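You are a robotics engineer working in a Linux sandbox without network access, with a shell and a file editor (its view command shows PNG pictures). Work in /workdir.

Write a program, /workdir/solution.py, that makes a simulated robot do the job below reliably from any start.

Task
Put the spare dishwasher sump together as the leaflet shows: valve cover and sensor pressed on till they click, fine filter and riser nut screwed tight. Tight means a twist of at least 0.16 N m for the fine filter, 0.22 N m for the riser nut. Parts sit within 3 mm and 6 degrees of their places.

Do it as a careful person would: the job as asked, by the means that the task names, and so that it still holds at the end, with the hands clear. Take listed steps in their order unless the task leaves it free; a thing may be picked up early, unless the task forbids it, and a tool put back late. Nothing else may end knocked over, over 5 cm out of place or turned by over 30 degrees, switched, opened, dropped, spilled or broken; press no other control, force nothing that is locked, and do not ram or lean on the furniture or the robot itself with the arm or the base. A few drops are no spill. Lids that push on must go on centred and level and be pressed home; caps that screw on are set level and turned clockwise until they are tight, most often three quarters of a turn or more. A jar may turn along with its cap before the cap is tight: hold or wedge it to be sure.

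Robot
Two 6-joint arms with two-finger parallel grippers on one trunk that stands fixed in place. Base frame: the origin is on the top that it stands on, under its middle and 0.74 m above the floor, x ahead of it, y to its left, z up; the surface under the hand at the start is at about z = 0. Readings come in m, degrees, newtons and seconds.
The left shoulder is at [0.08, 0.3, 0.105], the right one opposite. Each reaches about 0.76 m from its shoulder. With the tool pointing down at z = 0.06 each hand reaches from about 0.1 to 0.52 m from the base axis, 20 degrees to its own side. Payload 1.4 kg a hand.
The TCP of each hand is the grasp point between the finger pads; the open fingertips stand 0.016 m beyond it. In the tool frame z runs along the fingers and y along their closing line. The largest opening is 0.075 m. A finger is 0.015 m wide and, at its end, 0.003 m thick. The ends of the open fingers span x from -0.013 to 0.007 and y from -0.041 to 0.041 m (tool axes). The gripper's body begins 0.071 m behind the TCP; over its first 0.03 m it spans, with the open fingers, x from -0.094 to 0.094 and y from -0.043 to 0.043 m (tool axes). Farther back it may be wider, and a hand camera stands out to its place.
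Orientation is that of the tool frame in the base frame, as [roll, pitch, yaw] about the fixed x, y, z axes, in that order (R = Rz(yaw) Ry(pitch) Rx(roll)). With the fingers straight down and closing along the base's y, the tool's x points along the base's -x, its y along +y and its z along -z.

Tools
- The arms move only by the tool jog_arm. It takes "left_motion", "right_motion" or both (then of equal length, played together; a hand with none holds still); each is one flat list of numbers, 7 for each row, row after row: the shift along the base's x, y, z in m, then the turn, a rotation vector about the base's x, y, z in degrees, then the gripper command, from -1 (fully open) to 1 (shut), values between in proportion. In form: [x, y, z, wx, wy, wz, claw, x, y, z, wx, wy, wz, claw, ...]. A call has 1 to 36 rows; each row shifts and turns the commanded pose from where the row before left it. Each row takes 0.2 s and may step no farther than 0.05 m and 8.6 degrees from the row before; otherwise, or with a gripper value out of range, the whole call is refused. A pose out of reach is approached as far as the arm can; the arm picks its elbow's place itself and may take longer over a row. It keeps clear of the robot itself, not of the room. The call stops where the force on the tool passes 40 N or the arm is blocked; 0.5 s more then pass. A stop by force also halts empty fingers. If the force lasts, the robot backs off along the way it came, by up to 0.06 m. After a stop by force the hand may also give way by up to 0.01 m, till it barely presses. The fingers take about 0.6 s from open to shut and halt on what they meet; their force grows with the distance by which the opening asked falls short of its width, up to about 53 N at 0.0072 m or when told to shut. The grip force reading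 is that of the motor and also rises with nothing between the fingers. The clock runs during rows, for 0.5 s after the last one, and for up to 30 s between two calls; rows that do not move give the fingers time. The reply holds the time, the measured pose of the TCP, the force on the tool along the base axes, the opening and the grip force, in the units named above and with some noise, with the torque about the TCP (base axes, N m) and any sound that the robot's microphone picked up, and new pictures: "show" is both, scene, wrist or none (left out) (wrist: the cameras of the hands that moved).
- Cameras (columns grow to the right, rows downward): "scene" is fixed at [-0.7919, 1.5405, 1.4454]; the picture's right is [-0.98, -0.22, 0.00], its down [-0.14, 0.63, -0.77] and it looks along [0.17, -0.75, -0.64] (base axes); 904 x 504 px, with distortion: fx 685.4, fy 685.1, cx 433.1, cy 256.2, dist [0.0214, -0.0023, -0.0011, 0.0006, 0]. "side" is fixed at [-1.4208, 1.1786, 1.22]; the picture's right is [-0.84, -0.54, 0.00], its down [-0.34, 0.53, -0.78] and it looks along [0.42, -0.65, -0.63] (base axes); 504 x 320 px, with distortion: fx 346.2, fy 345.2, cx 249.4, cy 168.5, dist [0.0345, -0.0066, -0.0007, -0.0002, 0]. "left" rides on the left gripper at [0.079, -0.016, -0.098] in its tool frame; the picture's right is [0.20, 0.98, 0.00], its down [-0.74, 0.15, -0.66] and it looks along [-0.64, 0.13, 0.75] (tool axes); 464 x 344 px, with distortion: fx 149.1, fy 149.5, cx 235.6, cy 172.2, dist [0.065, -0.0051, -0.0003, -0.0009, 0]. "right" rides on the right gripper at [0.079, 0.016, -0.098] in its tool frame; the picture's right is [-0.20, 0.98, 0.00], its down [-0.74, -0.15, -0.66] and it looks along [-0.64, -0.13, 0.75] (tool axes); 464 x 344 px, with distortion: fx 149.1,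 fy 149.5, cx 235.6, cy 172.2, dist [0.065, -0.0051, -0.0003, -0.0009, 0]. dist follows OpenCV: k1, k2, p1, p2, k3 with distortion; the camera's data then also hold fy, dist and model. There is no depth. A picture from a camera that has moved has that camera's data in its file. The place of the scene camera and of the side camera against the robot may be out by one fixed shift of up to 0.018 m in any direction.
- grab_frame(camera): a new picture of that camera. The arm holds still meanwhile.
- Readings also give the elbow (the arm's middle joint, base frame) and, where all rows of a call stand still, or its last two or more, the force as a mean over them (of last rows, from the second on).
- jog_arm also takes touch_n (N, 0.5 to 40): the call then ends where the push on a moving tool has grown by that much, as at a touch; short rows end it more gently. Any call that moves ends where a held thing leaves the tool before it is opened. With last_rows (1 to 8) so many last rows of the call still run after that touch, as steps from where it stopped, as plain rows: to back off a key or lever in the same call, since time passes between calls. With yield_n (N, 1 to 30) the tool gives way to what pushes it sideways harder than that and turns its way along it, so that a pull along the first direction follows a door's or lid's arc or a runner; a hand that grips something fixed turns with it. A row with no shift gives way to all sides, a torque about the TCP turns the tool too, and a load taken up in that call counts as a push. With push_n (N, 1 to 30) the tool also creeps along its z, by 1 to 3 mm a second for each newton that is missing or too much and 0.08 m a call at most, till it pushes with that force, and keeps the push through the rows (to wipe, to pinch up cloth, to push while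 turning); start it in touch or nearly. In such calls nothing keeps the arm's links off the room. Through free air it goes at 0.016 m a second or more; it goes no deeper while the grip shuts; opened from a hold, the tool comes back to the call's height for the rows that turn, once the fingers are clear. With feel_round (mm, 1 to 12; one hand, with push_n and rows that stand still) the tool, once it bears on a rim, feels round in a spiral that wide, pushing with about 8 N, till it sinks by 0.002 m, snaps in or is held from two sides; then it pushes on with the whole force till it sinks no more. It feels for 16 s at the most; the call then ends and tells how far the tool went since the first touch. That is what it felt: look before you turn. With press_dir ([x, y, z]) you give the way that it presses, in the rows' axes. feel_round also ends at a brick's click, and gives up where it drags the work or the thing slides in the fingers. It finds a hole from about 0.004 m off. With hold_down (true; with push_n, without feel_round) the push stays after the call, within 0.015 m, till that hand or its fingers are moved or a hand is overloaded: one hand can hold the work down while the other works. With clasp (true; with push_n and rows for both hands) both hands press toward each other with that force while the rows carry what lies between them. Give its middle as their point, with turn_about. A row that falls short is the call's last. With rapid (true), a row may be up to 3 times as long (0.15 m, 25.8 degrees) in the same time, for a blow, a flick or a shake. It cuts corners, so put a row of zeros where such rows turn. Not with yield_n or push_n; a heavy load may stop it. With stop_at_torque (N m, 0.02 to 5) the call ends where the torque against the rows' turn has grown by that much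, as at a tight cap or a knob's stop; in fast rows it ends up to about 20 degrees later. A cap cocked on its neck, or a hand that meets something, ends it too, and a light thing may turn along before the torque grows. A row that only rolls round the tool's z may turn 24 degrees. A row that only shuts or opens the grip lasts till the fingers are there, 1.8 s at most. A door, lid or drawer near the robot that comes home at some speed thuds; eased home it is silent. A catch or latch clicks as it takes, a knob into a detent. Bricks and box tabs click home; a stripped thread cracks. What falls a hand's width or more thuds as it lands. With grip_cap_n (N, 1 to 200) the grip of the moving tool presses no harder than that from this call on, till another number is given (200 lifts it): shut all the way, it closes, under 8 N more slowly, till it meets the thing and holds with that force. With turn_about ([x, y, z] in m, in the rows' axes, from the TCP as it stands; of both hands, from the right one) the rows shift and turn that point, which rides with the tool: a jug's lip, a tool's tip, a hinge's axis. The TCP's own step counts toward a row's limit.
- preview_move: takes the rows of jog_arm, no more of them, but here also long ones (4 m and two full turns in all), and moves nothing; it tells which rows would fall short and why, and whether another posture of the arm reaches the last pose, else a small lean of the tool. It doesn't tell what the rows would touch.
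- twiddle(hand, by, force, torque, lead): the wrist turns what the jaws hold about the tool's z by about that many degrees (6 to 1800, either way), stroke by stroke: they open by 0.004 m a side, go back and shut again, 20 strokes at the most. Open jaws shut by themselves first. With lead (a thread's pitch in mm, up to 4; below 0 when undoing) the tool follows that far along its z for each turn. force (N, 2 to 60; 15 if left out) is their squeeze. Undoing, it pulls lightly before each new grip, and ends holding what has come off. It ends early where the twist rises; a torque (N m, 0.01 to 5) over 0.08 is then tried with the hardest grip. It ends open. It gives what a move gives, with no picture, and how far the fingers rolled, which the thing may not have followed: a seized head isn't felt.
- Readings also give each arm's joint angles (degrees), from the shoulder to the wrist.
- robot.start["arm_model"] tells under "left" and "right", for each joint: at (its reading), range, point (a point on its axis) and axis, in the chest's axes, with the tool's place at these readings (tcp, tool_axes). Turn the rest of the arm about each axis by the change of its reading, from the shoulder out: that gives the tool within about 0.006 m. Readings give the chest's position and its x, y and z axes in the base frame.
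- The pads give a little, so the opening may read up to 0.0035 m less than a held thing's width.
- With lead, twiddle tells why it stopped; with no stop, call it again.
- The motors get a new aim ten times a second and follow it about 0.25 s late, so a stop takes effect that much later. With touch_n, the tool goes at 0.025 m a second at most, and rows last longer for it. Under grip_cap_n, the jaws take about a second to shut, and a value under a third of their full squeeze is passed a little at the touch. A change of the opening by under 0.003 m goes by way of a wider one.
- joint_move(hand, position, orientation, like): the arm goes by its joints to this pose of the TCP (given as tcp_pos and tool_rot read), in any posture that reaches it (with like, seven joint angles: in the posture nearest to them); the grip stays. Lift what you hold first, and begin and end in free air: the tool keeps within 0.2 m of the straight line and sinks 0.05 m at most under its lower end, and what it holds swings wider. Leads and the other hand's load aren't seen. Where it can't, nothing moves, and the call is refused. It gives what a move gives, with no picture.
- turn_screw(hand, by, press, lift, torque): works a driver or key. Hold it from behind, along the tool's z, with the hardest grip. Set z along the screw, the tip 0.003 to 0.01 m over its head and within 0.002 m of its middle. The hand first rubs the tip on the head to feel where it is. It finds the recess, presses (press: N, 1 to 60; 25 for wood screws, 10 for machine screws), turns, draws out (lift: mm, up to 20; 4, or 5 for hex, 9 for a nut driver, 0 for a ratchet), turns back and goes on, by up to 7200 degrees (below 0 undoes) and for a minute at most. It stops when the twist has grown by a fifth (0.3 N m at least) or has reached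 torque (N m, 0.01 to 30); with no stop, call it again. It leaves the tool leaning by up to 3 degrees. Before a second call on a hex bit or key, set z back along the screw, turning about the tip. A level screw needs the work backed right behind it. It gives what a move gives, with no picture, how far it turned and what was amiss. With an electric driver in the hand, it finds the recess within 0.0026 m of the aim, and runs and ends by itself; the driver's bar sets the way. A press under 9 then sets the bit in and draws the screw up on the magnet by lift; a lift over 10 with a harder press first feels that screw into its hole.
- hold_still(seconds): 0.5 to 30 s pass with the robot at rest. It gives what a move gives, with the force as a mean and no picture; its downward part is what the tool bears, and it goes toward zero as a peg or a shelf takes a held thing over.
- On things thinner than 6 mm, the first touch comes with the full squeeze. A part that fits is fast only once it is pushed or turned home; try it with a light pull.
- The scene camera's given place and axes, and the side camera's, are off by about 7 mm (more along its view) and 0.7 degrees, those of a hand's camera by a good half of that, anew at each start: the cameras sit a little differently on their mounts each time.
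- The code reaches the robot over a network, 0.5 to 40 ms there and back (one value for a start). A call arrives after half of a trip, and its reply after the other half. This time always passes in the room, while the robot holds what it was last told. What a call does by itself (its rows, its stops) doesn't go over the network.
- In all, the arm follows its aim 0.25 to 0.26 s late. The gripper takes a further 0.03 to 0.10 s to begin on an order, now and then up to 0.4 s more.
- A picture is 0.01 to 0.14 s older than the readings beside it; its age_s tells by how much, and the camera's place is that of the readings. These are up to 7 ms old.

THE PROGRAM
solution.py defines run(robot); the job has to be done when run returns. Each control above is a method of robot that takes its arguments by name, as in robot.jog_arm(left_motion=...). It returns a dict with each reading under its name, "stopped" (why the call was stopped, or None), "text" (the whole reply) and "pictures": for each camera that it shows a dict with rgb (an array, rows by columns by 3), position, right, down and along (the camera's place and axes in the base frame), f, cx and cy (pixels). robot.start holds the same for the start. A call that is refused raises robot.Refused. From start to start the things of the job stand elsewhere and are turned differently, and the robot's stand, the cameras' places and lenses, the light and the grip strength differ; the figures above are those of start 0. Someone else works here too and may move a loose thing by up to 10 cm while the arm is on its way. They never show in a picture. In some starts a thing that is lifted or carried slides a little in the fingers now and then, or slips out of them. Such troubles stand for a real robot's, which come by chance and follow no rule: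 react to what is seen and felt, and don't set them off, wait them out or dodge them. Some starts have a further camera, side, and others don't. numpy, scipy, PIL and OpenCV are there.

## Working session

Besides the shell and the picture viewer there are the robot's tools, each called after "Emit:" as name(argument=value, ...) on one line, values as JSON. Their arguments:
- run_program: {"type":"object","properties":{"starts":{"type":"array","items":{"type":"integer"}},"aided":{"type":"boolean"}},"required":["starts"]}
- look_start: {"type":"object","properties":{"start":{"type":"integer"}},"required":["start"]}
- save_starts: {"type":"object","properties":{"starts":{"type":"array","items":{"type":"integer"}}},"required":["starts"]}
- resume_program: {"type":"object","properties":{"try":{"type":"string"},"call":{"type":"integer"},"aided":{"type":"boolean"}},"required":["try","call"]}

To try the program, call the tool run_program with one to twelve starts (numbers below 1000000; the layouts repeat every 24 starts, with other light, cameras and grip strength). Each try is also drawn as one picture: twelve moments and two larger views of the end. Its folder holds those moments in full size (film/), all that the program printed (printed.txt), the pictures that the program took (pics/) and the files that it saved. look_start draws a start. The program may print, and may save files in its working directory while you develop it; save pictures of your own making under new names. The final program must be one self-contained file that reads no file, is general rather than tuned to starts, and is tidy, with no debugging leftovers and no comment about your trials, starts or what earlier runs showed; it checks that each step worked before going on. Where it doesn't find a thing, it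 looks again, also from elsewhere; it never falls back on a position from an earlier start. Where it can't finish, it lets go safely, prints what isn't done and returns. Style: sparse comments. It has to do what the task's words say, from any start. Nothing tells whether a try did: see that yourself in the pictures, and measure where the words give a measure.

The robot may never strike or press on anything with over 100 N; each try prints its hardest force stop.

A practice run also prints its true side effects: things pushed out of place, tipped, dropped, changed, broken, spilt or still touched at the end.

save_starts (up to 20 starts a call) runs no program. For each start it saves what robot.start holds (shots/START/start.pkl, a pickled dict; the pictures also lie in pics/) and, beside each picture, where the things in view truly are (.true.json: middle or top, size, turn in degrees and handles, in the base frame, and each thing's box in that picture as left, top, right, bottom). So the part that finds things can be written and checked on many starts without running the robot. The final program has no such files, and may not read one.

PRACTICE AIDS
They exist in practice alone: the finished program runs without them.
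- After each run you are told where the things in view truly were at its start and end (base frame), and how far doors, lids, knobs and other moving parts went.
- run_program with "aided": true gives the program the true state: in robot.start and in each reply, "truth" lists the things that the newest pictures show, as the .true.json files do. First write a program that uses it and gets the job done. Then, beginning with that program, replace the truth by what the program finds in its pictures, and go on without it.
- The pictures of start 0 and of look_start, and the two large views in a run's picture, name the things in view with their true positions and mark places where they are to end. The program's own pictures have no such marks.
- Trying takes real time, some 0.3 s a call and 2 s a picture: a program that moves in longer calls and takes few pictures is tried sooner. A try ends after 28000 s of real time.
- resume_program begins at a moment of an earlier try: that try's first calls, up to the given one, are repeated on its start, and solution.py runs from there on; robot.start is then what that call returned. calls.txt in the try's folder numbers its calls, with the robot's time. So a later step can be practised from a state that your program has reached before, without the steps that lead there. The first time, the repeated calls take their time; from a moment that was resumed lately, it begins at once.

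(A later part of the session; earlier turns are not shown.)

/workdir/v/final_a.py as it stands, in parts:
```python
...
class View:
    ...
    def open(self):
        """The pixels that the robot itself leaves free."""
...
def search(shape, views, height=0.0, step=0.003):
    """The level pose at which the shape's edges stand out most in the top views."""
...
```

Emit:
run_program(starts=[300,301,302,303,304,305,306,307,308,309,310,311], aided=false)

```text
start 300: the program ran to its end; ended at 685 s after 403 calls; force stops 0; side effects: none; picture: runs/045_start300/film.png
truly, at the start (base frame, m): spare sump unit middle [0.352, 0.191, 0.041], turned -90.0 degrees; riser seal middle [0.255, 0.433, 0.016], turned -90.0 degrees; sieve plate middle [0.363, 0.522, 0.025], turned -53.0 degrees; coarse strainer middle [0.47, -0.116, 0.025], turned 103.0 degrees; valve cover middle [0.102, -0.108, 0.008], turned -38.0 degrees; fine filter middle [0.409, -0.045, 0.038], turned -36.0 degrees; riser nut middle [0.207, -0.067, 0.009], turned 146.0 degrees; red tea towel middle [0.386, -0.288, 0.021], its own corners [[0.26, -0.292, 0.001], [0.351, -0.338, 0.001], [0.525, -0.237, 0.001], [0.416, -0.334, 0.023]], 19% lying open; blue parts tray middle [0.333, 0.432, 0.008], turned -90.0 degrees; beige parts tray middle [0.337, -0.044, 0.007], turned -90.0 degrees; sump leaflet middle [0.621, 0.191, 0.133], turned -90.0 degrees; linen box middle [0.346, 0.191, -0.137], turned 0.0 degrees; green glass cloth middle [0.338, 0.686, 0.022], its own corners [[0.394, 0.733, 0.002], [0.353, 0.636, 0.001], [0.401, 0.651, 0.034], [0.276, 0.819, 0.001]], 26% lying open; drain pump motor middle [0.396, 0.191, -0.271], turned -90.0 degrees; spares tray middle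 [0.396, 0.351, -0.306], turned -90.0 degrees; beige narrow tray middle [0.346, -0.149, -0.305], turned -90.0 degrees
truly, at the end (base frame, m): spare sump unit middle [0.351, 0.191, 0.041], turned -90.0 degrees; sieve plate middle [0.333, 0.19, 0.072], turned -90.0 degrees; coarse strainer middle [0.334, 0.233, 0.077], turned -90.0 degrees; fine filter middle [0.334, 0.233, 0.048], turned 121.0 degrees; riser nut middle [0.354, 0.143, 0.073], turned -148.0 degrees; blue parts tray middle [0.333, 0.432, 0.008], turned -90.0 degrees; red tea towel middle [0.386, -0.288, 0.021], its own corners [[0.26, -0.292, 0.001], [0.351, -0.338, 0.001], [0.525, -0.237, 0.001], [0.416, -0.334, 0.023]], 19% lying open; green glass cloth middle [0.337, 0.685, 0.021], its own corners [[0.394, 0.734, 0.003], [0.353, 0.636, 0.001], [0.393, 0.655, 0.042], [0.276, 0.82, 0.001]], 27% lying open; beige parts tray middle [0.337, -0.044, 0.007], turned -90.0 degrees; linen box middle [0.346, 0.191, -0.137], turned 0.0 degrees
The sump is assembled.

start 301: the program ran to its end; ended at 769 s after 437 calls; force stops 0; side effects: none; picture: runs/045_start301/film.png
truly, at the start (base frame, m): spare sump unit middle [0.315, 0.167, 0.041], turned -87.0 degrees; riser seal middle [0.21, 0.397, 0.016], turned -87.0 degrees; sieve plate middle [0.318, 0.402, 0.026], turned -87.0 degrees; coarse strainer middle [0.344, -0.231, 0.025], turned 144.0 degrees; valve cover middle [0.067, 0.168, 0.008], turned -67.0 degrees; water sensor middle [0.255, -0.06, 0.014], turned -115.0 degrees; fine filter middle [0.363, -0.027, 0.038], turned -90.0 degrees; riser nut middle [0.434, -0.08, 0.009], turned -116.0 degrees; red tea towel middle [0.351, -0.324, 0.021], its own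 corners [[0.224, -0.328, 0.001], [0.316, -0.373, 0.001], [0.481, -0.265, 0.001], [0.381, -0.372, 0.021]], 19% lying open; blue parts tray middle [0.288, 0.4, 0.008], turned -87.0 degrees; beige parts tray middle [0.301, -0.079, 0.007], turned -90.0 degrees; sump leaflet middle [0.586, 0.156, 0.133], turned -90.0 degrees; green glass cloth middle [0.303, 0.647, 0.022], its own corners [[0.358, 0.699, 0.007], [0.318, 0.6, 0.001], [0.367, 0.617, 0.032], [0.238, 0.773, 0.001]], 25% lying open
truly, at the end (base frame, m): spare sump unit middle [0.314, 0.167, 0.041], turned -87.0 degrees; riser seal middle [0.319, 0.118, 0.057], turned 167.0 degrees; sieve plate middle [0.296, 0.166, 0.072], turned -87.0 degrees; coarse strainer middle [0.294, 0.208, 0.077], turned 92.0 degrees; valve cover middle [0.269, 0.153, 0.051], turned -37.0 degrees; fine filter middle [0.295, 0.208, 0.048], turned 72.0 degrees; riser nut middle [0.319, 0.119, 0.073], turned 22.0 degrees; blue parts tray middle [0.288, 0.4, 0.008], turned -87.0 degrees; red tea towel middle [0.351, -0.324, 0.021], its own corners [[0.224, -0.328, 0.001], [0.316, -0.373, 0.001], [0.481, -0.265, 0.001], [0.381, -0.372, 0.021]], 19% lying open; green glass cloth middle [0.303, 0.647, 0.022], its own corners [[0.358, 0.699, 0.007], [0.318, 0.6, 0.001], [0.367, 0.617, 0.032], [0.238, 0.773, 0.001]], 25% lying open; beige parts tray middle [0.298, -0.08, 0.007], turned -90.0 degrees; sump leaflet middle [0.586, 0.156, 0.133], turned -90.0 degrees
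The sump is assembled.

start 302: the program ran to its end; ended at 901 s after 512 calls; force stops 0; side effects: none; picture: runs/045_start302/film.png
truly, at the start (base frame, m): spare sump unit middle [0.323, 0.159, 0.041], turned -95.0 degrees; valve ball middle [0.421, -0.111, 0.008], turned 7.0 degrees; riser seal middle [0.2, 0.375, 0.016], turned -78.0 degrees; sieve plate middle [0.363, 0.466, 0.025], turned -151.0 degrees; coarse strainer middle [0.109, 0.006, 0.025], turned -92.0 degrees; valve cover middle [0.436, -0.206, 0.008], turned 169.0 degrees; water sensor middle [0.442, -0.032, 0.008], turned 88.0 degrees; fine filter middle [0.165, -0.106, 0.034], turned -57.0 degrees; riser nut middle [0.305, -0.251, 0.009], turned -63.0 degrees; red tea towel middle [0.35, -0.323, 0.021], its own corners [[0.224, -0.327, 0.001], [0.316, -0.373, 0.001], [0.482, -0.266, 0.001], [0.378, -0.37, 0.025]], 19% lying open; blue parts tray middle [0.277, 0.392, 0.008], turned -78.0 degrees; beige parts tray middle [0.301, -0.079, 0.007], turned -90.0 degrees; sump leaflet middle [0.604, 0.172, 0.133], turned -93.0 degrees; green glass cloth middle [0.303, 0.647, 0.022], its own corners [[0.358, 0.699, 0.007], [0.318, 0.6, 0.001], [0.367, 0.617, 0.032], [0.238, 0.773, 0.001]], 25% lying open; beige narrow tray middle [0.311, -0.184, -0.305], turned -90.0 degrees
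truly, at the end (base frame, m): spare sump unit middle [0.323, 0.159, 0.041], turned -95.0 degrees; riser seal middle [0.321, 0.111, 0.057], turned -173.0 degrees; sieve plate middle [0.306, 0.16, 0.072], turned -95.0 degrees; coarse strainer middle [0.31, 0.202, 0.077], turned 84.0 degrees; valve cover middle [0.276, 0.151, 0.051], turned -59.0 degrees; fine filter middle [0.31, 0.202, 0.048], turned -180.0 degrees; riser nut middle [0.321, 0.111, 0.073], turned -3.0 degrees; blue parts tray middle [0.277, 0.392, 0.008], turned -78.0 degrees; red tea towel middle [0.35, -0.323, 0.021], its own corners [[0.224, -0.327, 0.001], [0.316, -0.373, 0.001], [0.482, -0.266, 0.001], [0.378, -0.37, 0.025]], 19% lying open; green glass cloth middle [0.303, 0.647, 0.022], its own corners [[0.358, 0.699, 0.007], [0.318, 0.6, 0.001], [0.367, 0.617, 0.032], [0.238, 0.773, 0.001]], 25% lying open; beige parts tray middle [0.301, -0.079, 0.007], turned -90.0 degrees
The sump is assembled.

start 303: the program ran to its end; ended at 810 s after 461 calls; force stops 0; side effects: none; picture: runs/045_start303/film.png
truly, at the start (base frame, m): spare sump unit middle [0.316, 0.156, 0.041], turned -90.0 degrees; riser seal middle [0.215, 0.39, 0.016], turned -88.0 degrees; sieve plate middle [0.391, 0.433, 0.025], turned -147.0 degrees; coarse strainer middle [0.375, -0.117, 0.029], turned -159.0 degrees; valve cover middle [0.44, -0.203, 0.008], turned 177.0 degrees; fine filter middle [0.329, -0.259, 0.034], turned 119.0 degrees; riser nut middle [0.085, -0.119, 0.009], turned 174.0 degrees; red tea towel middle [0.347, -0.332, 0.026], its own corners [[0.231, -0.325, 0.001], [0.315, -0.374, 0.001], [0.475, -0.269, 0.001], [0.42, -0.369, 0.002]], 17% lying open;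 blue parts tray middle [0.293, 0.392, 0.008], turned -88.0 degrees; beige parts tray middle [0.301, -0.079, 0.007], turned -90.0 degrees; sump leaflet middle [0.586, 0.156, 0.133], turned -90.0 degrees; green glass cloth middle [0.303, 0.647, 0.022], its own corners [[0.358, 0.699, 0.007], [0.318, 0.6, 0.001], [0.367, 0.617, 0.032], [0.238, 0.773, 0.001]], 25% lying open; beige narrow tray middle [0.311, -0.184, -0.305], turned -90.0 degrees
truly, at the end (base frame, m): spare sump unit middle [0.316, 0.156, 0.041], turned -90.0 degrees; riser seal middle [0.319, 0.108, 0.057], turned 165.0 degrees; sieve plate middle [0.298, 0.155, 0.072], turned -90.0 degrees; coarse strainer middle [0.298, 0.197, 0.077], turned -91.0 degrees; fine filter middle [0.298, 0.198, 0.048], turned -44.0 degrees; riser nut middle [0.318, 0.108, 0.073], turned 16.0 degrees; blue parts tray middle [0.293, 0.393, 0.008], turned -88.0 degrees; red tea towel middle [0.346, -0.323, 0.02], its own corners [[0.224, -0.327, 0.001], [0.315, -0.374, 0.001], [0.478, -0.271, 0.001], [0.427, -0.359, 0.011]], 20% lying open; green glass cloth middle [0.303, 0.647, 0.022], its own corners [[0.358, 0.699, 0.007], [0.318, 0.6, 0.001], [0.367, 0.617, 0.032], [0.238, 0.773, 0.001]], 25% lying open; beige parts tray middle [0.301, -0.079, 0.007], turned -90.0 degrees; sump leaflet middle [0.586, 0.156, 0.133], turned -90.0 degrees
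The sump is assembled.

start 304: the program ran to its end; ended at 823 s after 492 calls; force stops 0; side effects: none; picture: runs/045_start304/film.png
truly, at the start (base frame, m): spare sump unit middle [0.352, 0.191, 0.041], turned -90.0 degrees; riser seal middle [0.259, 0.426, 0.016], turned -90.0 degrees; sieve plate middle [0.367, 0.426, 0.026], turned -90.0 degrees; coarse strainer middle [0.305, -0.192, 0.025], turned -73.0 degrees; valve cover middle [0.47, -0.048, 0.008], turned 141.0 degrees; water sensor middle [0.251, -0.122, 0.012], turned -88.0 degrees; fine filter middle [0.333, -0.104, 0.038], turned 34.0 degrees; riser nut middle [0.131, 0.046, 0.009], turned -41.0 degrees; red tea towel middle [0.386, -0.288, 0.021], its own corners [[0.26, -0.292, 0.001], [0.351, -0.338, 0.001], [0.525, -0.237, 0.001], [0.416, -0.334, 0.023]], 19% lying open; blue parts tray middle [0.337, 0.426, 0.008], turned -90.0 degrees; beige parts tray middle [0.339, -0.062, 0.007], turned -90.0 degrees; sump leaflet middle [0.621, 0.191, 0.133], turned -90.0 degrees; green glass cloth middle [0.339, 0.682, 0.022], its own corners [[0.393, 0.734, 0.007], [0.354, 0.636, 0.001], [0.402, 0.653, 0.032], [0.273, 0.808, 0.001]], 25% lying open; beige narrow tray middle [0.346, -0.149, -0.305], turned -90.0 degrees
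truly, at the end (base frame, m): spare sump unit middle [0.352, 0.191, 0.041], turned -90.0 degrees; sieve plate middle [0.334, 0.19, 0.072], turned -90.0 degrees; coarse strainer middle [0.334, 0.234, 0.077], turned -91.0 degrees; fine filter middle [0.334, 0.233, 0.048], turned 114.0 degrees; riser nut middle [0.354, 0.143, 0.073], turned 70.0 degrees; blue parts tray middle [0.336, 0.426, 0.008], turned -90.0 degrees; red tea towel middle [0.386, -0.288, 0.021], its own corners [[0.26, -0.292, 0.001], [0.351, -0.338, 0.001], [0.525, -0.237, 0.001], [0.416, -0.334, 0.023]], 19% lying open; green glass cloth middle [0.339, 0.682, 0.022], its own corners [[0.393, 0.734, 0.007], [0.354, 0.636, 0.001], [0.402, 0.653, 0.032], [0.273, 0.808, 0.001]], 25% lying open; beige parts tray middle [0.339, -0.062, 0.007], turned -90.0 degrees
The sump is assembled.

start 305: the program ran to its end; ended at 662 s after 364 calls; force stops 0; side effects: none; picture: runs/045_start305/film.png
truly, at the start (base frame, m): spare sump unit middle [0.316, -0.127, 0.041], turned -90.0 degrees; valve ball middle [0.312, -0.5, 0.008], turned -87.0 degrees; riser seal middle [0.211, 0.099, 0.016], turned -84.0 degrees; sieve plate middle [0.388, 0.148, 0.024], turned -127.0 degrees; coarse strainer middle [0.363, -0.537, 0.025], turned 157.0 degrees; valve cover middle [0.276, -0.343, 0.012], turned -144.0 degrees; water sensor middle [0.316, -0.392, 0.014], turned 151.0 degrees; fine filter middle [0.183, -0.537, 0.034], turned -21.0 degrees; riser nut middle [0.143, -0.41, 0.009], turned -64.0 degrees; red tea towel middle [0.346, -0.606, 0.022], its own corners [[0.225, -0.609, 0.001], [0.316, -0.656, 0.001], [0.475, -0.541, 0.001], [0.385, -0.651, 0.018]], 18% lying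 open; blue parts tray middle [0.289, 0.107, 0.008], turned -84.0 degrees; green glass cloth middle [0.303, 0.364, 0.022], its own corners [[0.358, 0.416, 0.007], [0.318, 0.318, 0.001], [0.367, 0.334, 0.032], [0.238, 0.49, 0.001]], 25% lying open; beige parts tray middle [0.301, -0.374, 0.007], turned -91.0 degrees; sump leaflet middle [0.586, -0.127, 0.133], turned -90.0 degrees
truly, at the end (base frame, m): spare sump unit middle [0.316, -0.127, 0.041], turned -90.0 degrees; riser seal middle [0.318, -0.175, 0.057], turned -100.0 degrees; sieve plate middle [0.298, -0.128, 0.072], turned -90.0 degrees; coarse strainer middle [0.299, -0.084, 0.077], turned 90.0 degrees; valve cover middle [0.27, -0.139, 0.051], turned -42.0 degrees; fine filter middle [0.298, -0.085, 0.048], turned 82.0 degrees; riser nut middle [0.318, -0.175, 0.073], turned -157.0 degrees; green glass cloth middle [0.303, 0.364, 0.022], its own corners [[0.358, 0.416, 0.007], [0.318, 0.318, 0.001], [0.367, 0.334, 0.032], [0.238, 0.49, 0.001]], 25% lying open; beige parts tray middle [0.301, -0.374, 0.007], turned -91.0 degrees; red tea towel middle [0.347, -0.603, 0.021], its own corners [[0.223, -0.611, 0.001], [0.316, -0.656, 0.001], [0.477, -0.541, 0.001], [0.385, -0.647, 0.023]], 19% lying open; blue parts tray middle [0.289, 0.107, 0.008], turned -84.0 degrees
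The sump is assembled.

start 306: the program ran to its end; ended at 700 s after 387 calls; force stops 0; side effects: none; picture: runs/045_start306/film.png
truly, at the start (base frame, m): spare sump unit middle [0.31, 0.151, 0.041], turned -86.0 degrees; valve ball middle [0.278, -0.156, 0.012], turned -74.0 degrees; riser seal middle [0.203, 0.39, 0.016], turned -88.0 degrees; sieve plate middle [0.279, 0.486, 0.024], turned 45.0 degrees; coarse strainer middle [0.386, -0.154, 0.029], turned -104.0 degrees; valve cover middle [0.209, -0.146, 0.013], turned 67.0 degrees; water sensor middle [0.102, -0.049, 0.01], turned 44.0 degrees; fine filter middle [0.363, -0.027, 0.038], turned -90.0 degrees; riser nut middle [0.261, -0.233, 0.009], turned -48.0 degrees; red tea towel middle [0.35, -0.323, 0.021], its own corners [[0.225, -0.327, 0.001], [0.316, -0.373, 0.001], [0.49, -0.273, 0.001], [0.38, -0.37, 0.023]], 19% lying open; blue parts tray middle [0.281, 0.393, 0.008], turned -88.0 degrees; beige parts tray middle [0.301, -0.079, 0.007], turned -90.0 degrees; sump leaflet middle [0.586, 0.156, 0.133], turned -90.0 degrees; green glass cloth middle [0.303, 0.647, 0.022], its own corners [[0.358, 0.699, 0.006], [0.318, 0.6, 0.001], [0.367, 0.618, 0.032], [0.236, 0.772, 0.001]], 25% lying open; beige narrow tray middle [0.311, -0.184, -0.305], turned -90.0 degrees
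truly, at the end (base frame, m): spare sump unit middle [0.31, 0.151, 0.041], turned -87.0 degrees; sieve plate middle [0.292, 0.15, 0.072], turned -87.0 degrees; coarse strainer middle [0.29, 0.192, 0.077], turned 94.0 degrees; fine filter middle [0.29, 0.192, 0.048], turned -77.0 degrees; riser nut middle [0.315, 0.104, 0.073], turned -103.0 degrees; blue parts tray middle [0.281, 0.393, 0.008], turned -88.0 degrees; red tea towel middle [0.35, -0.323, 0.021], its own corners [[0.225, -0.327, 0.001], [0.316, -0.373, 0.001], [0.49, -0.273, 0.001], [0.38, -0.37, 0.023]], 19% lying open; green glass cloth middle [0.303, 0.647, 0.022], its own corners [[0.358, 0.699, 0.006], [0.318, 0.6, 0.001], [0.367, 0.618, 0.032], [0.236, 0.772, 0.001]], 25% lying open; beige parts tray middle [0.301, -0.078, 0.007], turned -91.0 degrees; sump leaflet middle [0.586, 0.156, 0.133], turned -90.0 degrees
The sump is assembled.

start 307: the program ran to its end; ended at 610 s after 377 calls; force stops 0; side effects: none; picture: runs/045_start307/film.png
truly, at the start (base frame, m): spare sump unit middle [0.341, 0.198, 0.041], turned -91.0 degrees; riser seal middle [0.254, 0.435, 0.016], turned -91.0 degrees; sieve plate middle [0.362, 0.433, 0.026], turned -91.0 degrees; coarse strainer middle [0.392, -0.176, 0.025], turned -102.0 degrees; water sensor middle [0.383, -0.028, 0.014], turned 1.0 degrees; fine filter middle [0.289, -0.036, 0.038], turned 85.0 degrees; riser nut middle [0.199, 0.083, 0.009], turned 119.0 degrees; red tea towel middle [0.386, -0.288, 0.021], its own corners [[0.26, -0.292, 0.001], [0.351, -0.338, 0.001], [0.525, -0.237, 0.001], [0.416, -0.334, 0.023]], 19% lying open; blue parts tray middle [0.332, 0.434, 0.008], turned -91.0 degrees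; beige parts tray middle [0.337, -0.044, 0.007], turned -90.0 degrees; sump leaflet middle [0.621, 0.191, 0.133], turned -90.0 degrees; green glass cloth middle [0.339, 0.682, 0.022], its own corners [[0.393, 0.734, 0.007], [0.354, 0.636, 0.001], [0.402, 0.653, 0.032], [0.273, 0.808, 0.001]], 25% lying open; beige narrow tray middle [0.346, -0.149, -0.305], turned -90.0 degrees; spray disc middle [0.276, -0.149, -0.302], turned -90.0 degrees
truly, at the end (base frame, m): spare sump unit middle [0.341, 0.198, 0.041], turned -91.0 degrees; riser seal middle [0.343, 0.15, 0.057], turned 147.0 degrees; sieve plate middle [0.323, 0.2, 0.072], turned -92.0 degrees; coarse strainer middle [0.324, 0.241, 0.077], turned -91.0 degrees; fine filter middle [0.325, 0.241, 0.048], turned -50.0 degrees; riser nut middle [0.342, 0.15, 0.073], turned -121.0 degrees; blue parts tray middle [0.332, 0.434, 0.008], turned -91.0 degrees; red tea towel middle [0.386, -0.288, 0.021], its own corners [[0.26, -0.292, 0.001], [0.351, -0.338, 0.001], [0.525, -0.237, 0.001], [0.416, -0.334, 0.023]], 19% lying open; green glass cloth middle [0.339, 0.682, 0.022], its own corners [[0.393, 0.734, 0.007], [0.354, 0.636, 0.001], [0.402, 0.653, 0.032], [0.273, 0.808, 0.001]], 25% lying open; beige parts tray middle [0.337, -0.044, 0.007], turned -90.0 degrees
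The sump is assembled.

start 308: the program ran to its end; ended at 812 s after 436 calls; force stops 0; side effects: none; picture: runs/045_start308/film.png
truly, at the start (base frame, m): spare sump unit middle [0.32, 0.166, 0.041], turned -83.0 degrees; riser seal middle [0.198, 0.388, 0.016], turned -83.0 degrees; sieve plate middle [0.305, 0.401, 0.026], turned -83.0 degrees; coarse strainer middle [0.437, -0.197, 0.025], turned -169.0 degrees; valve cover middle [0.076, 0.062, 0.008], turned -45.0 degrees; water sensor middle [0.292, -0.149, 0.012], turned 0.0 degrees; fine filter middle [0.371, -0.078, 0.038], turned 132.0 degrees; riser nut middle [0.131, -0.061, 0.009], turned 147.0 degrees; red tea towel middle [0.35, -0.323, 0.021], its own corners [[0.225, -0.327, 0.001], [0.316, -0.373, 0.001], [0.49, -0.273, 0.001], [0.38, -0.37, 0.023]], 19% lying open; blue parts tray middle [0.275, 0.397, 0.008], turned -83.0 degrees; beige parts tray middle [0.301, -0.079, 0.007], turned -90.0 degrees; sump leaflet middle [0.586, 0.156, 0.133], turned -90.0 degrees; green glass cloth middle [0.303, 0.647, 0.022], its own corners [[0.358, 0.699, 0.007], [0.318, 0.6, 0.001], [0.367, 0.617, 0.032], [0.238, 0.773, 0.001]], 25% lying open; spares tray middle [0.361, 0.316, -0.306], turned -90.0 degrees; beige narrow tray middle [0.311, -0.184, -0.305], turned -90.0 degrees; spray disc middle [0.241, -0.184, -0.302], turned -90.0 degrees
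truly, at the end (base frame, m): spare sump unit middle [0.32, 0.167, 0.041], turned -83.0 degrees; sieve plate middle [0.302, 0.164, 0.072], turned -82.0 degrees; coarse strainer middle [0.297, 0.207, 0.077], turned 98.0 degrees; fine filter middle [0.297, 0.206, 0.048], turned -97.0 degrees; riser nut middle [0.328, 0.119, 0.073], turned -173.0 degrees; blue parts tray middle [0.275, 0.397, 0.008], turned -83.0 degrees; red tea towel middle [0.35, -0.323, 0.021], its own corners [[0.225, -0.327, 0.001], [0.316, -0.373, 0.001], [0.49, -0.273, 0.001], [0.38, -0.37, 0.023]], 19% lying open; green glass cloth middle [0.303, 0.647, 0.022], its own corners [[0.358, 0.699, 0.007], [0.318, 0.6, 0.001], [0.367, 0.617, 0.032], [0.238, 0.773, 0.001]], 25% lying open; beige parts tray middle [0.301, -0.079, 0.007], turned -90.0 degrees
The sump is assembled.

start 309: the program ran to its end; ended at 747 s after 445 calls; force stops 0; side effects: none; picture: runs/045_start309/film.png
truly, at the start (base frame, m): spare sump unit middle [0.329, 0.127, 0.041], turned -89.0 degrees; riser seal middle [0.244, 0.355, 0.016], turned -89.0 degrees; sieve plate middle [0.425, 0.41, 0.024], turned -19.0 degrees; coarse strainer middle [0.141, -0.018, 0.025], turned 111.0 degrees; water sensor middle [0.477, -0.095, 0.01], turned -6.0 degrees; fine filter middle [0.297, -0.252, 0.034], turned 5.0 degrees; riser nut middle [0.411, -0.182, 0.013], turned 32.0 degrees; red tea towel middle [0.386, -0.359, 0.021], its own corners [[0.26, -0.363, 0.001], [0.351, -0.409, 0.001], [0.525, -0.308, 0.001], [0.416, -0.405, 0.023]], 19% lying open; blue parts tray middle [0.322, 0.356, 0.008], turned -89.0 degrees; beige parts tray middle [0.337, -0.115, 0.007], turned -90.0 degrees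; sump leaflet middle [0.621, 0.12, 0.133], turned -90.0 degrees; green glass cloth middle [0.339, 0.612, 0.022], its own corners [[0.393, 0.663, 0.007], [0.354, 0.565, 0.001], [0.402, 0.582, 0.032], [0.273, 0.737, 0.001]], 25% lying open; beige narrow tray middle [0.346, -0.22, -0.305], turned -90.0 degrees; spray disc middle [0.276, -0.22, -0.302], turned -90.0 degrees
truly, at the end (base frame, m): spare sump unit middle [0.329, 0.127, 0.041], turned -89.0 degrees; sieve plate middle [0.311, 0.126, 0.072], turned -89.0 degrees; coarse strainer middle [0.311, 0.17, 0.078], turned 91.0 degrees; fine filter middle [0.311, 0.169, 0.049], turned 156.0 degrees; riser nut middle [0.332, 0.079, 0.073], turned -119.0 degrees; blue parts tray middle [0.322, 0.356, 0.008], turned -89.0 degrees; red tea towel middle [0.386, -0.359, 0.021], its own corners [[0.26, -0.363, 0.001], [0.351, -0.409, 0.001], [0.525, -0.308, 0.001], [0.416, -0.405, 0.023]], 19% lying open; green glass cloth middle [0.339, 0.612, 0.022], its own corners [[0.393, 0.663, 0.007], [0.354, 0.565, 0.001], [0.402, 0.582, 0.032], [0.273, 0.737, 0.001]], 25% lying open; beige parts tray middle [0.337, -0.115, 0.007], turned -90.0 degrees
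The sump is assembled.

start 310: the program ran to its end; ended at 784 s after 442 calls; force stops 1, the hardest at 40 N; side effects: none; picture: runs/045_start310/film.png
truly, at the start (base frame, m): spare sump unit middle [0.33, 0.189, 0.041], turned -84.0 degrees; riser seal middle [0.23, 0.424, 0.016], turned -88.0 degrees; sieve plate middle [0.355, 0.515, 0.025], turned -37.0 degrees; coarse strainer middle [0.116, 0.05, 0.025], turned 125.0 degrees; valve cover middle [0.333, -0.045, 0.012], turned -139.0 degrees; water sensor middle [0.456, -0.047, 0.01], turned -26.0 degrees; fine filter middle [0.448, -0.171, 0.034], turned 149.0 degrees; riser nut middle [0.313, -0.229, 0.009], turned 99.0 degrees; red tea towel middle [0.385, -0.287, 0.021], its own corners [[0.262, -0.291, 0.001], [0.351, -0.338, 0.001], [0.52, -0.232, 0.001], [0.42, -0.334, 0.023]], 19% lying open; blue parts tray middle [0.308, 0.426, 0.008], turned -88.0 degrees; beige parts tray middle [0.335, -0.041, 0.007], turned -95.0 degrees; sump leaflet middle [0.621, 0.191, 0.133], turned -90.0 degrees; green glass cloth middle [0.339, 0.682, 0.022], its own corners [[0.393, 0.734, 0.007], [0.354, 0.636, 0.001], [0.402, 0.653, 0.032], [0.273, 0.808, 0.001]], 25% lying open; drain pump motor middle [0.396, 0.191, -0.271], turned -90.0 degrees; spares tray middle [0.396, 0.351, -0.306], turned -90.0 degrees; beige narrow tray middle [0.346, -0.149, -0.305], turned -90.0 degrees
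truly, at the end (base frame, m): spare sump unit middle [0.33, 0.189, 0.041], turned -84.0 degrees; riser seal middle [0.336, 0.142, 0.057], turned 133.0 degrees; sieve plate middle [0.312, 0.187, 0.072], turned -85.0 degrees; coarse strainer middle [0.308, 0.229, 0.077], turned 95.0 degrees; fine filter middle [0.308, 0.229, 0.048], turned 36.0 degrees; riser nut middle [0.336, 0.142, 0.073], turned 137.0 degrees; blue parts tray middle [0.307, 0.426, 0.008], turned -88.0 degrees; red tea towel middle [0.385, -0.287, 0.021], its own corners [[0.262, -0.291, 0.001], [0.351, -0.338, 0.001], [0.52, -0.232, 0.001], [0.42, -0.334, 0.023]], 19% lying open; green glass cloth middle [0.339, 0.682, 0.022], its own corners [[0.393, 0.734, 0.007], [0.354, 0.636, 0.001], [0.402, 0.653, 0.032], [0.273, 0.808, 0.001]], 25% lying open; beige parts tray middle [0.334, -0.041, 0.007], turned -95.0 degrees
The sump is assembled.

start 311: the program ran to its end; ended at 615 s after 372 calls; force stops 0; side effects: none; picture: runs/045_start311/film.png
truly, at the start (base frame, m): spare sump unit middle [0.333, 0.198, 0.041], turned -91.0 degrees; valve ball middle [0.474, -0.07, 0.008], turned 32.0 degrees; riser seal middle [0.259, 0.426, 0.016], turned -90.0 degrees; sieve plate middle [0.426, 0.486, 0.025], turned -101.0 degrees; coarse strainer middle [0.288, -0.019, 0.029], turned -60.0 degrees; valve cover middle [0.141, 0.09, 0.008], turned 147.0 degrees; water sensor middle [0.414, -0.104, 0.014], turned -157.0 degrees; fine filter middle [0.109, -0.051, 0.034], turned -39.0 degrees; riser nut middle [0.206, -0.177, 0.009], turned 42.0 degrees; red tea towel middle [0.386, -0.288, 0.021], its own corners [[0.26, -0.292, 0.001], [0.351, -0.338, 0.001],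 [0.525, -0.237, 0.001], [0.416, -0.334, 0.023]], 19% lying open; blue parts tray middle [0.337, 0.426, 0.008], turned -90.0 degrees; beige parts tray middle [0.337, -0.044, 0.007], turned -90.0 degrees; sump leaflet middle [0.621, 0.191, 0.133], turned -90.0 degrees; green glass cloth middle [0.339, 0.682, 0.022], its own corners [[0.393, 0.734, 0.007], [0.354, 0.636, 0.001], [0.402, 0.653, 0.032], [0.273, 0.808, 0.001]], 25% lying open; beige narrow tray middle [0.346, -0.149, -0.305], turned -90.0 degrees
truly, at the end (base frame, m): spare sump unit middle [0.333, 0.198, 0.041], turned -91.0 degrees; riser seal middle [0.334, 0.15, 0.057], turned 140.0 degrees; sieve plate middle [0.316, 0.198, 0.072], turned -91.0 degrees; coarse strainer middle [0.317, 0.241, 0.077], turned -91.0 degrees; valve cover middle [0.287, 0.187, 0.051], turned 160.0 degrees; fine filter middle [0.316, 0.241, 0.048], turned -163.0 degrees; riser nut middle [0.334, 0.15, 0.073], turned 59.0 degrees; blue parts tray middle [0.337, 0.426, 0.008], turned -90.0 degrees; red tea towel middle [0.386, -0.288, 0.021], its own corners [[0.26, -0.292, 0.001], [0.351, -0.338, 0.001], [0.525, -0.237, 0.001], [0.416, -0.334, 0.023]], 19% lying open; green glass cloth middle [0.339, 0.682, 0.022], its own corners [[0.393, 0.734, 0.007], [0.354, 0.636, 0.001], [0.402, 0.653, 0.032], [0.273, 0.808, 0.001]], 25% lying open; beige parts tray middle [0.337, -0.044, 0.007], turned -90.0 degrees
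The sump is assembled.
```

```bash
cd /workdir; ls runs/045_start309 runs/045_start309/pics | head -20; head -5 runs/045_start309/calls.txt | cut -c1-300; grep -n "stop_at_torque" runs/045_start309/calls.txt | cut -c1-260; grep -n -i "force\b\|stopped" runs/045_start310/calls.txt | cut -c1-220 | head -30; cat src/17_parts.py | sed -n 1,96p
```

```text
runs/045_start309:
calls.txt
film
film.png
pics
printed.txt
solution.py

runs/045_start309/pics:
000_left.json
000_left.png
000_right.json
000_right.png
000_scene.json
000_scene.png
000_side.json
000_side.png
002_left.json
002_left.png
002_right.json
1 1.9 s jog_arm
2 2.6 s jog_arm
3 5.9 s jog_arm
4 6.7 s jog_arm
5 8.2 s jog_arm
# A paint is a range of hues (degrees), a range of colour depths and, if given, the most light.
PLAIN, BLACK = ((0, 360), (0, 0.19)), ((0, 360), (0, 0.25), 4.6)
RED, ORANGE, YELLOW = ((-25, 15), (0.7, 9)), ((43, 72), (0.8, 9)), ((76, 100), (0.6, 9))
GREEN, BLUE = ((115, 170), (0.45, 9)), ((-150, -110), (0.5, 9))
CLOTHS = {RED: ((-25, 24), (0.17, 9)), GREEN: ((115, 170), (0.17, 9))}
TRAY_FLOOR = Solid((-110, 110), (-100, 100), (0, 4))
BEIGE_TRAY = Shape([TRAY_FLOOR, *fence((110, 100), (106, 96), (0, 14)),
                    drum(9.5, (0, 12), -70, -63), drum(8, (0, 7), -70, 61)])
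BLUE_TRAY = Shape([TRAY_FLOOR, *fence((110, 100), (106, 96), (0, 16)), drum(15, (0, 12), -75, 0),
                   Solid((72, 78), (-75, 75), (0, 12)), Solid((-16, -10), (-75, 75), (0, 12))])
TRAYS = [(((58, 105), (0.13, 0.6)), BEIGE_TRAY), (((-150, -105), (0.2, 0.9)), BLUE_TRAY)]
TOPPLED = 40


class Part:
    """A loose part: its looks, its place in the sump's frame, and how it is held and put in (mm, N, N m, turns).

    It clears the sump at the height entry, goes past each of the rims, and is let go drop above its place,
    leaning by lean and drawn aside by draw. It has folds like sides, and can lie tilted by any of the rests.
    """

    def __init__(self, name, shape, paint, home, grip, depth, width, entry, rims=(), squeeze=60, rests=(0,),
                 folds=24, drop=0, lean=(0, 0), draw=(0, 0), clicks=False, torque=0, thread=0, leeway=2.8):
        self.name, self.shape, self.paint, self.rests, self.folds = name, shape, paint, rests, folds
        self.home, self.grip = frame(np.array(home) / 1000), frame(np.array(grip) / 1000)
        self.depth, self.width, self.entry, self.leeway = np.array([depth, width, entry, leeway]) / 1000
        self.rims, self.draw = np.array(rims) / 1000, np.r_[draw, 0] / 1000
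        self.drop = frame(UP * drop / 1000, rot(rad([*lean, 0])))
        self.squeeze, self.clicks, self.torque, self.thread = squeeze, clicks, torque, thread
        self.pose, self.glimpse, self.unseen_at, self.done = None, None, np.zeros(3), False

    @property
    def middle(self):
        return carry(self.pose, UP * self.shape.height / 2)

    @property
    def tilt(self):
        return deg(np.arccos(np.clip(self.pose[2, 2], -1, 1)))

    def laid(self, spot, yaw, stance):
        """The pose in which the part, in this stance and then turned, rests on this spot."""
        pose = frame(spot, rot(UP * yaw) @ stance) @ frame(-UP * self.shape.height / 2)
        return frame(UP * (spot[2] - carry(pose, self.shape.skin)[:, 2].min())) @ pose

    def holds(self, tilts):
        """Poses of the gripping hand in the part's frame, tilted from its axis; steep ones span its widest step."""
        holds, steep = [], max(tilts) > TOPPLED
        grip = frame(UP * np.mean(max(self.shape.steps.tolist())[1:]) / 1000) if steep else self.grip
        for tilt, yaw in product(tilts, [0] if steep or self.folds > 2 else [90, -90]):
            depth = np.interp(abs(tilt), [0, 35, 60, 90, 130], [self.depth, self.depth - 0.003, 0.003, 0.005, 0.0008])
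            depth = max(depth, steep * (self.shape.radius - 0.018))
            holds.append(grip @ hand_pose((0, 0, 0), *rad([yaw, tilt])) @ frame(UP * (depth - TIP)))
        return np.array(holds)

    def spins(self, pose):
        """The poses in which the part is the same to a gripping hand."""
        folds = self.folds if pose[2, 2] > np.cos(rad(TOPPLED)) else 24
        if folds > 2:
            pose = pose @ flat((0, 0, 0), np.arctan2(pose[2, 1], pose[2, 0] + 1e-6))
        return pose @ np.array([flat((0, 0, 0), 2 * np.pi * k / folds) for k in range(folds)])


def parts():
    """The parts in the leaflet's order."""
    red, orange, yellow = 0.7 * np.array([(1, -1, 0), (1, 0, -1), (0.3, 0.7, -1)])
    green, blue = 0.7 * np.array([(-1, 1, 0), (-1, 0, 1)])
    seal = Turned([(15.5, 0, 1.4), (16.8, 1.4, 6.3), (15.5, 6.3, 7.7)], red, [circle(11.7, 7, -red)])
    ball = Ball([(7.8, 0, 15.6)], orange)
    sensor = Turned([(4.6, 0, 7), (8, 7, 17.6), (6.6, 17.6, 19)], green, [circle(3.9, 19, -green)])
    cover = Turned([(14.9, 0, 15), (14, 15, 16)], yellow, [circle(11.5, 0, BRIGHT)])
    plate = Shape([Solid((-57, 57), (-87, 87), (0, 1.9)), Solid((-37.6, -29.8), (-29, 3.4), (0, 19.5))],
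                  [oblong(57, 87, 2, BRIGHT, spacing=8),
                   circle(24.5, 2, -BRIGHT, *WELL), circle(12, 2, -BRIGHT, *RISER),
                   *(oblong(a, 16.2, z, -BRIGHT, -33.7, -12.8, 5) for a, z in ((3.9, 2), (3.4, 19.8)))])
    nut = Turned([(17.6, 0, 1), (18.6, 1, 17), (17.6, 17, 18)], ANY,
                 [circle(11.5, 0, BRIGHT), circle(11.5, 18, -BRIGHT)])
    mesh = Turned([(24, 0, 50), (29.6, 50, 52.5), (26.7, 52.5, 67.5)], ANY, [circle(20.4, 67.5, -BRIGHT)])
    strainer = Turned([(17, 0, 2.5), (19, 2.5, 31), (25.2, 31, 33.5)], blue,
                      [oblong(3.5, 16, z, ANY, spacing=3) for z in (33.6, 50)],
                      [Solid((-3.5, 3.5), (-16, 16), (33.5, 49.9))])
    return [Part("riser seal", seal, RED, home=(*RISER, 52.7), grip=(0, 14, 3.8), depth=3, width=6, entry=87,
                 squeeze=12, drop=27.3, lean=(20, 0), draw=(0, 3), leeway=8),
            Part("valve ball", ball, ORANGE, home=(*SEAT, 40.2), grip=(0, 0, 7.8), depth=6, width=16, entry=50,
                 squeeze=30, drop=8.5, leeway=4),
            Part("water sensor", sensor, GREEN, home=(*SOCKET, 41.3), grip=(0, 0, 13), depth=5, width=16, entry=47.5,
                 rims=[47.5], squeeze=40, rests=(0, 90, 180), clicks=True),
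            Part("valve cover", cover, YELLOW, home=(*SEAT, 42.8), grip=(0, 0, 9), depth=6, width=30, entry=57,
                 rims=[50.2], squeeze=40, rests=(0, 90, 180), clicks=True),
            Part("sieve plate", plate, PLAIN, home=(0, 0, 61.6), grip=(-33.7, -12.8, 12), depth=8, width=9, entry=83,
                 rims=[82.2], folds=1, drop=6.3, lean=(2.5, -2.5), draw=(-2.5, -2.5), leeway=1.5),
            Part("riser nut", nut, BLACK, home=(*RISER, 63.6), grip=(0, 0, 10), depth=7, width=37.4, entry=81,
                 rims=[81], rests=(0, 90), drop=10, torque=0.22, thread=2.97),
            Part("fine filter", mesh, PLAIN, home=(*WELL, 14.3), grip=(0, 0, 61), depth=7, width=53.4, entry=63.6,
                 rims=[63.6, 39.7], rests=(0, 84, 180), drop=3, torque=0.16, thread=0.45),
            Part("coarse strainer", strainer, BLUE, home=(*WELL, 51.3), grip=(0, 0, 43), depth=8, width=7, entry=82,
                 rims=[82], squeeze=40, rests=(0, 79, 143, 180), folds=2)]
```

View /workdir/runs/045_start309/film.png

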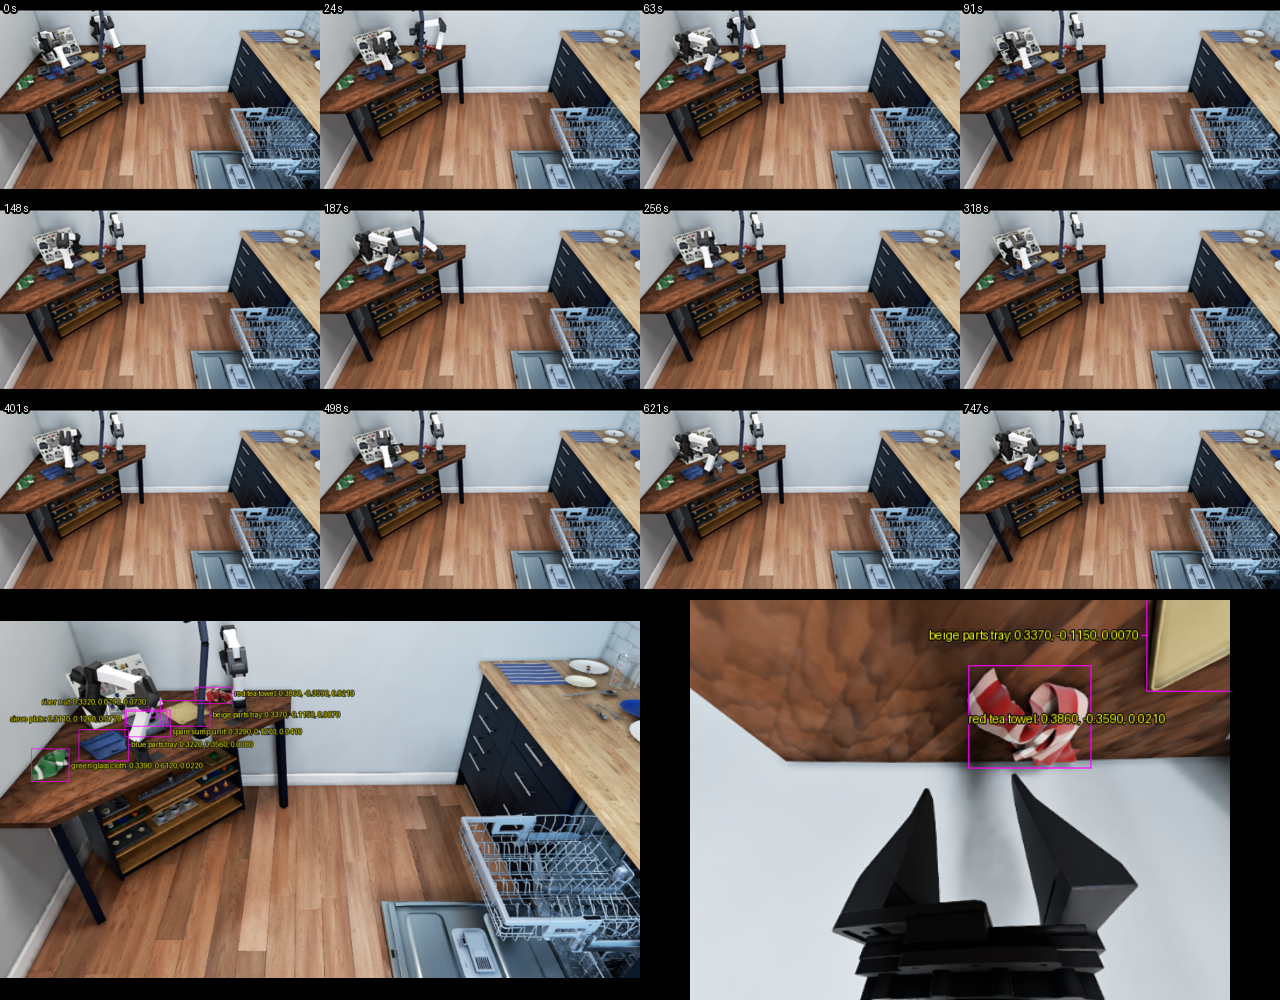

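```bash
cd /workdir && cat > t122.py <<'E'
import glob,re
for f in sorted(glob.glob('runs/04[0-4]*/notes.txt'))+sorted(glob.glob('runs/03[02]*/notes.txt')):
    L=open(f).read().split('\n'); cur=[]; out=[]
    for l in L:
        w=l.split()
        if len(w)>3 and w[1]=='stroke': cur.append(w[3]+('t' if 'torq' in l or 'stopped' in l else ''))
        elif cur and len(w)>3 and w[1]=='place':
            z=re.search(r"'centre': \[[^,]*,[^,]*, ([\d.]+)\]",l); tot=sum(int(c.rstrip('t')) for c in cur)
            out.append(f"{w[3]}: {' '.join(cur if len(cur)<9 else cur[-5:])} ={tot} z{z and z.group(1)}"); cur=[]
    print(f.split('/')[1][4:],' | '.join(out))
E
python3 t122.py; ls runs/045_start309/pics | grep png | tail -14; sed -n 370,415p runs/045_start309/calls.txt | awk '{printf "%s:%s ", $1,$2}'
```

```text
start200 nut: 119 119 15t 1t 1t =1089 z0.073 | filter: 119 51t 2t 1t =173 z0.048
start201 nut: 119 119 17t 1t 2t =1091 z0.073 | filter: 119 40t 2t 14t 5t 0t =180 z0.048
start202 nut: 120 120 119 8t 0t =1084 z0.073 | filter: 1t 28t 2t 119 0t 17t 3t 1t =171 z0.048
start203 nut: 119 119 11t 1t 0t =1089 z0.073 | filter: 120 0t 48t 0t 5t =173 z0.048
start204 nut: 119 120 11t 1t 1t =1090 z0.073 | filter: 119 55t 1t 2t =177 z0.048
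start205 nut: 119 119 16t 1t 0t =1327 z0.073 | filter: 120 51t 2t 3t =176 z0.048
start206 nut: 119 119 119 5t 1t =1090 z0.073 | filter: 119 54t 0t 2t =175 z0.048
start207 nut: 119 119 12t 1t 0t =1087 z0.073 | filter: 120 47t 2t 11t 0t 0t =180 z0.048
start208 nut: 3t 119 12t 1t 0t =1088 z0.073 | filter: 9t 119 46t 1t 1t =176 z0.048
start209 nut: 119 119 12t 1t 1t =1088 z0.073 | filter: 119 55t 1t 1t =176 z0.048
start210 nut: 119 119 16t 1t 0t =1088 z0.073 | filter: 120 46t 5t 1t =172 z0.048
start211 nut: 119 119 10t 0t 1t =1086 z0.073 | filter: 119 43t 9t 2t 1t =174 z0.048
start212 nut: 120 120 11t 0t 1t =1090 z0.073 | filter: 119 35t 18t 8t 0t =180 z0.048
start213 nut: 119 119 17t 1t 1t =1091 z0.073 | filter: 119 53t 1t 2t =175 z0.048
start214 nut: 119 119 119 6t 1t =1089 z0.073 | filter: 3t 119 48t 1t 1t =172 z0.048
start215 nut: 120 120 13t 2t 1t =1093 z0.073 | filter: 119 61t 0t 0t =180 z0.048
start226 nut: 119 120 119 5t 1t =1089 z0.073 | filter: 119 52t 1t 0t =172 z0.048
start216 nut: 119 119 15t 1t 0t =1087 z0.073 | filter: 119 54t 0t 1t =174 z0.048
start217 nut: 119 119 14t 1t 1t =1088 z0.073 | filter: 119 53t 2t 1t =175 z0.048
start218 nut: 119 4t 11t 1t 0t =1089 z0.073 | filter: 119 59t 1t 1t =180 z0.048
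start219 nut: 119 119 16t 0t 1t =1089 z0.073 | filter: 119 52t 5t 1t =177 z0.048
start220 nut: 120 120 68t 0t 1t =1090 z0.073 | filter: 119 47t 14t 0t 0t =180 z0.048
start221 nut: 119 119 15t 2t 0t =1088 z0.073 | filter: 119 53t 8t 1t =181 z0.048
start222 nut: 119 120 119 7t 6t =1090 z0.073 | filter: 119 55t 3t 1t =178 z0.048
start223 nut: 119 119 16t 1t 0t =1091 z0.073 | filter: 119 60t 1t 0t =180 z0.048
start225 nut: 119 120 10t 1t 1t =1089 z0.073 | filter: 119 61t 0t 0t =180 z0.048
start230 nut: 119 119 14t 2t 1t =1090 z0.073 | filter: 120 0t 38t 12t 2t 4t =176 z0.048
start232 
start236 nut: 119 119 16t 1t 0t =1088 z0.073 | filter: 0t 119 49t 1t 1t =170 z0.048
start241 nut: 119 119 13t 2t 0t =1088 z0.073 | filter: 119 55t 1t 1t =176 z0.048
start244 nut: 119 119 11t 2t 1t =1089 z0.073 | filter: 119 49t 2t 2t =172 z0.048
start249 nut: 2t 119 10t 1t 1t =1088 z0.073 | filter: 119 56t 1t 0t =176 z0.048
start253 nut: 120 119 12t 2t 0t =1087 z0.073 | filter: 119 56t 1t 2t =178 z0.048
start254 nut: 120 119 17t 1t 0t =1091 z0.073 | filter: 1t 120 44t 9t 0t 1t =175 z0.048
start256 nut: 119 120 10t 3t 1t =1088 z0.073 | filter: 119 53t 0t 1t =173 z0.048
start260 nut: 119 120 119 7t 8t =1089 z0.073 | filter: 119 54t 0t 1t =174 z0.048
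start280 nut: 120 119 14t 1t 1t =1090 z0.073 | filter: 119 54t 0t 3t =176 z0.048
start87 nut: 120 119 120 15t 1t =1090 z0.073
start88 nut: 120 119 119 12t 0t =1086 z0.073 | filter: 119 52t 1t =172 z0.048
start90 nut: 119 119 119 19t 0t =1092 z0.073
start91 nut: 119 119 119 13t 0t =1086 z0.073 | filter: 120 56t 9t =185 z0.048
start93 nut: 119 119 119 17t 1t =1089 z0.073 | filter: 119 56t 1t =176 z0.048
start94 nut: 10t 119 119 6t 4t =1092 z0.073 | filter: 6t 119 29t 16t =170 z0.048
start95 nut: 119 119 119 17t 0t =1089 z0.073 | filter: 119 56t 2t =177 z0.048
start98 nut: 119 119 119 5t 2t =1089 z0.073 | filter: 119 0t 53t 8t =180 z0.048
start100 nut: 120 120 120 54t 0t =1090 z0.073 | filter: 119 56t 1t =176 z0.048
start102 nut: 120 120 119 10t 2t =1089 z0.073 | filter: 120 51t 1t =172 z0.048
start103 nut: 119 119 120 12t 1t =1088 z0.073 | filter: 119 51t 7t =177 z0.048
start105 nut: 119 119 119 13t 1t =1205 z0.073 | filter: 119 49t 4t =172 z0.048
start106 nut: 120 119 120 4t 4t =1081 z0.073 | filter: 119 48t 3t =170 z0.048
start109 nut: 119 119 119 14t 1t =1086 z0.073 | filter: 119 50t 1t =170 z0.048
start120 
start97 nut: 119 119 119 14t 0t =1085 z0.073 | filter: 119 48t 5t =172 z0.048
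398_right.png
405_left.png
409_right.png
411_right.png
414_left.png
416_left.png
424_left.png
426_left.png
442_left.png
465_left.png
467_left.png
477_left.png
479_left.png
488_left.png
370:629.2 371:633.1 372:637.7 373:638.4 374:651.0 375:651.7 376:652.7 377:653.4 378:654.5 379:655.2 380:656.3 381:657.8 382:658.5 383:663.1 384:663.8 385:664.6 386:665.3 387:666.0 388:667.1 389:668.1 390:668.8 391:669.5 392:670.2 393:671.4 394:672.3 395:673.0 396:673.7 397:674.5 398:675.7 399:676.6 400:677.3 401:678.5 402:680.0 403:680.7 404:681.4 405:683.0 406:690.0 407:691.5 408:695.8 409:696.5 410:697.6 411:701.1 412:702.0 413:704.1 414:705.8 415:706.9 
```

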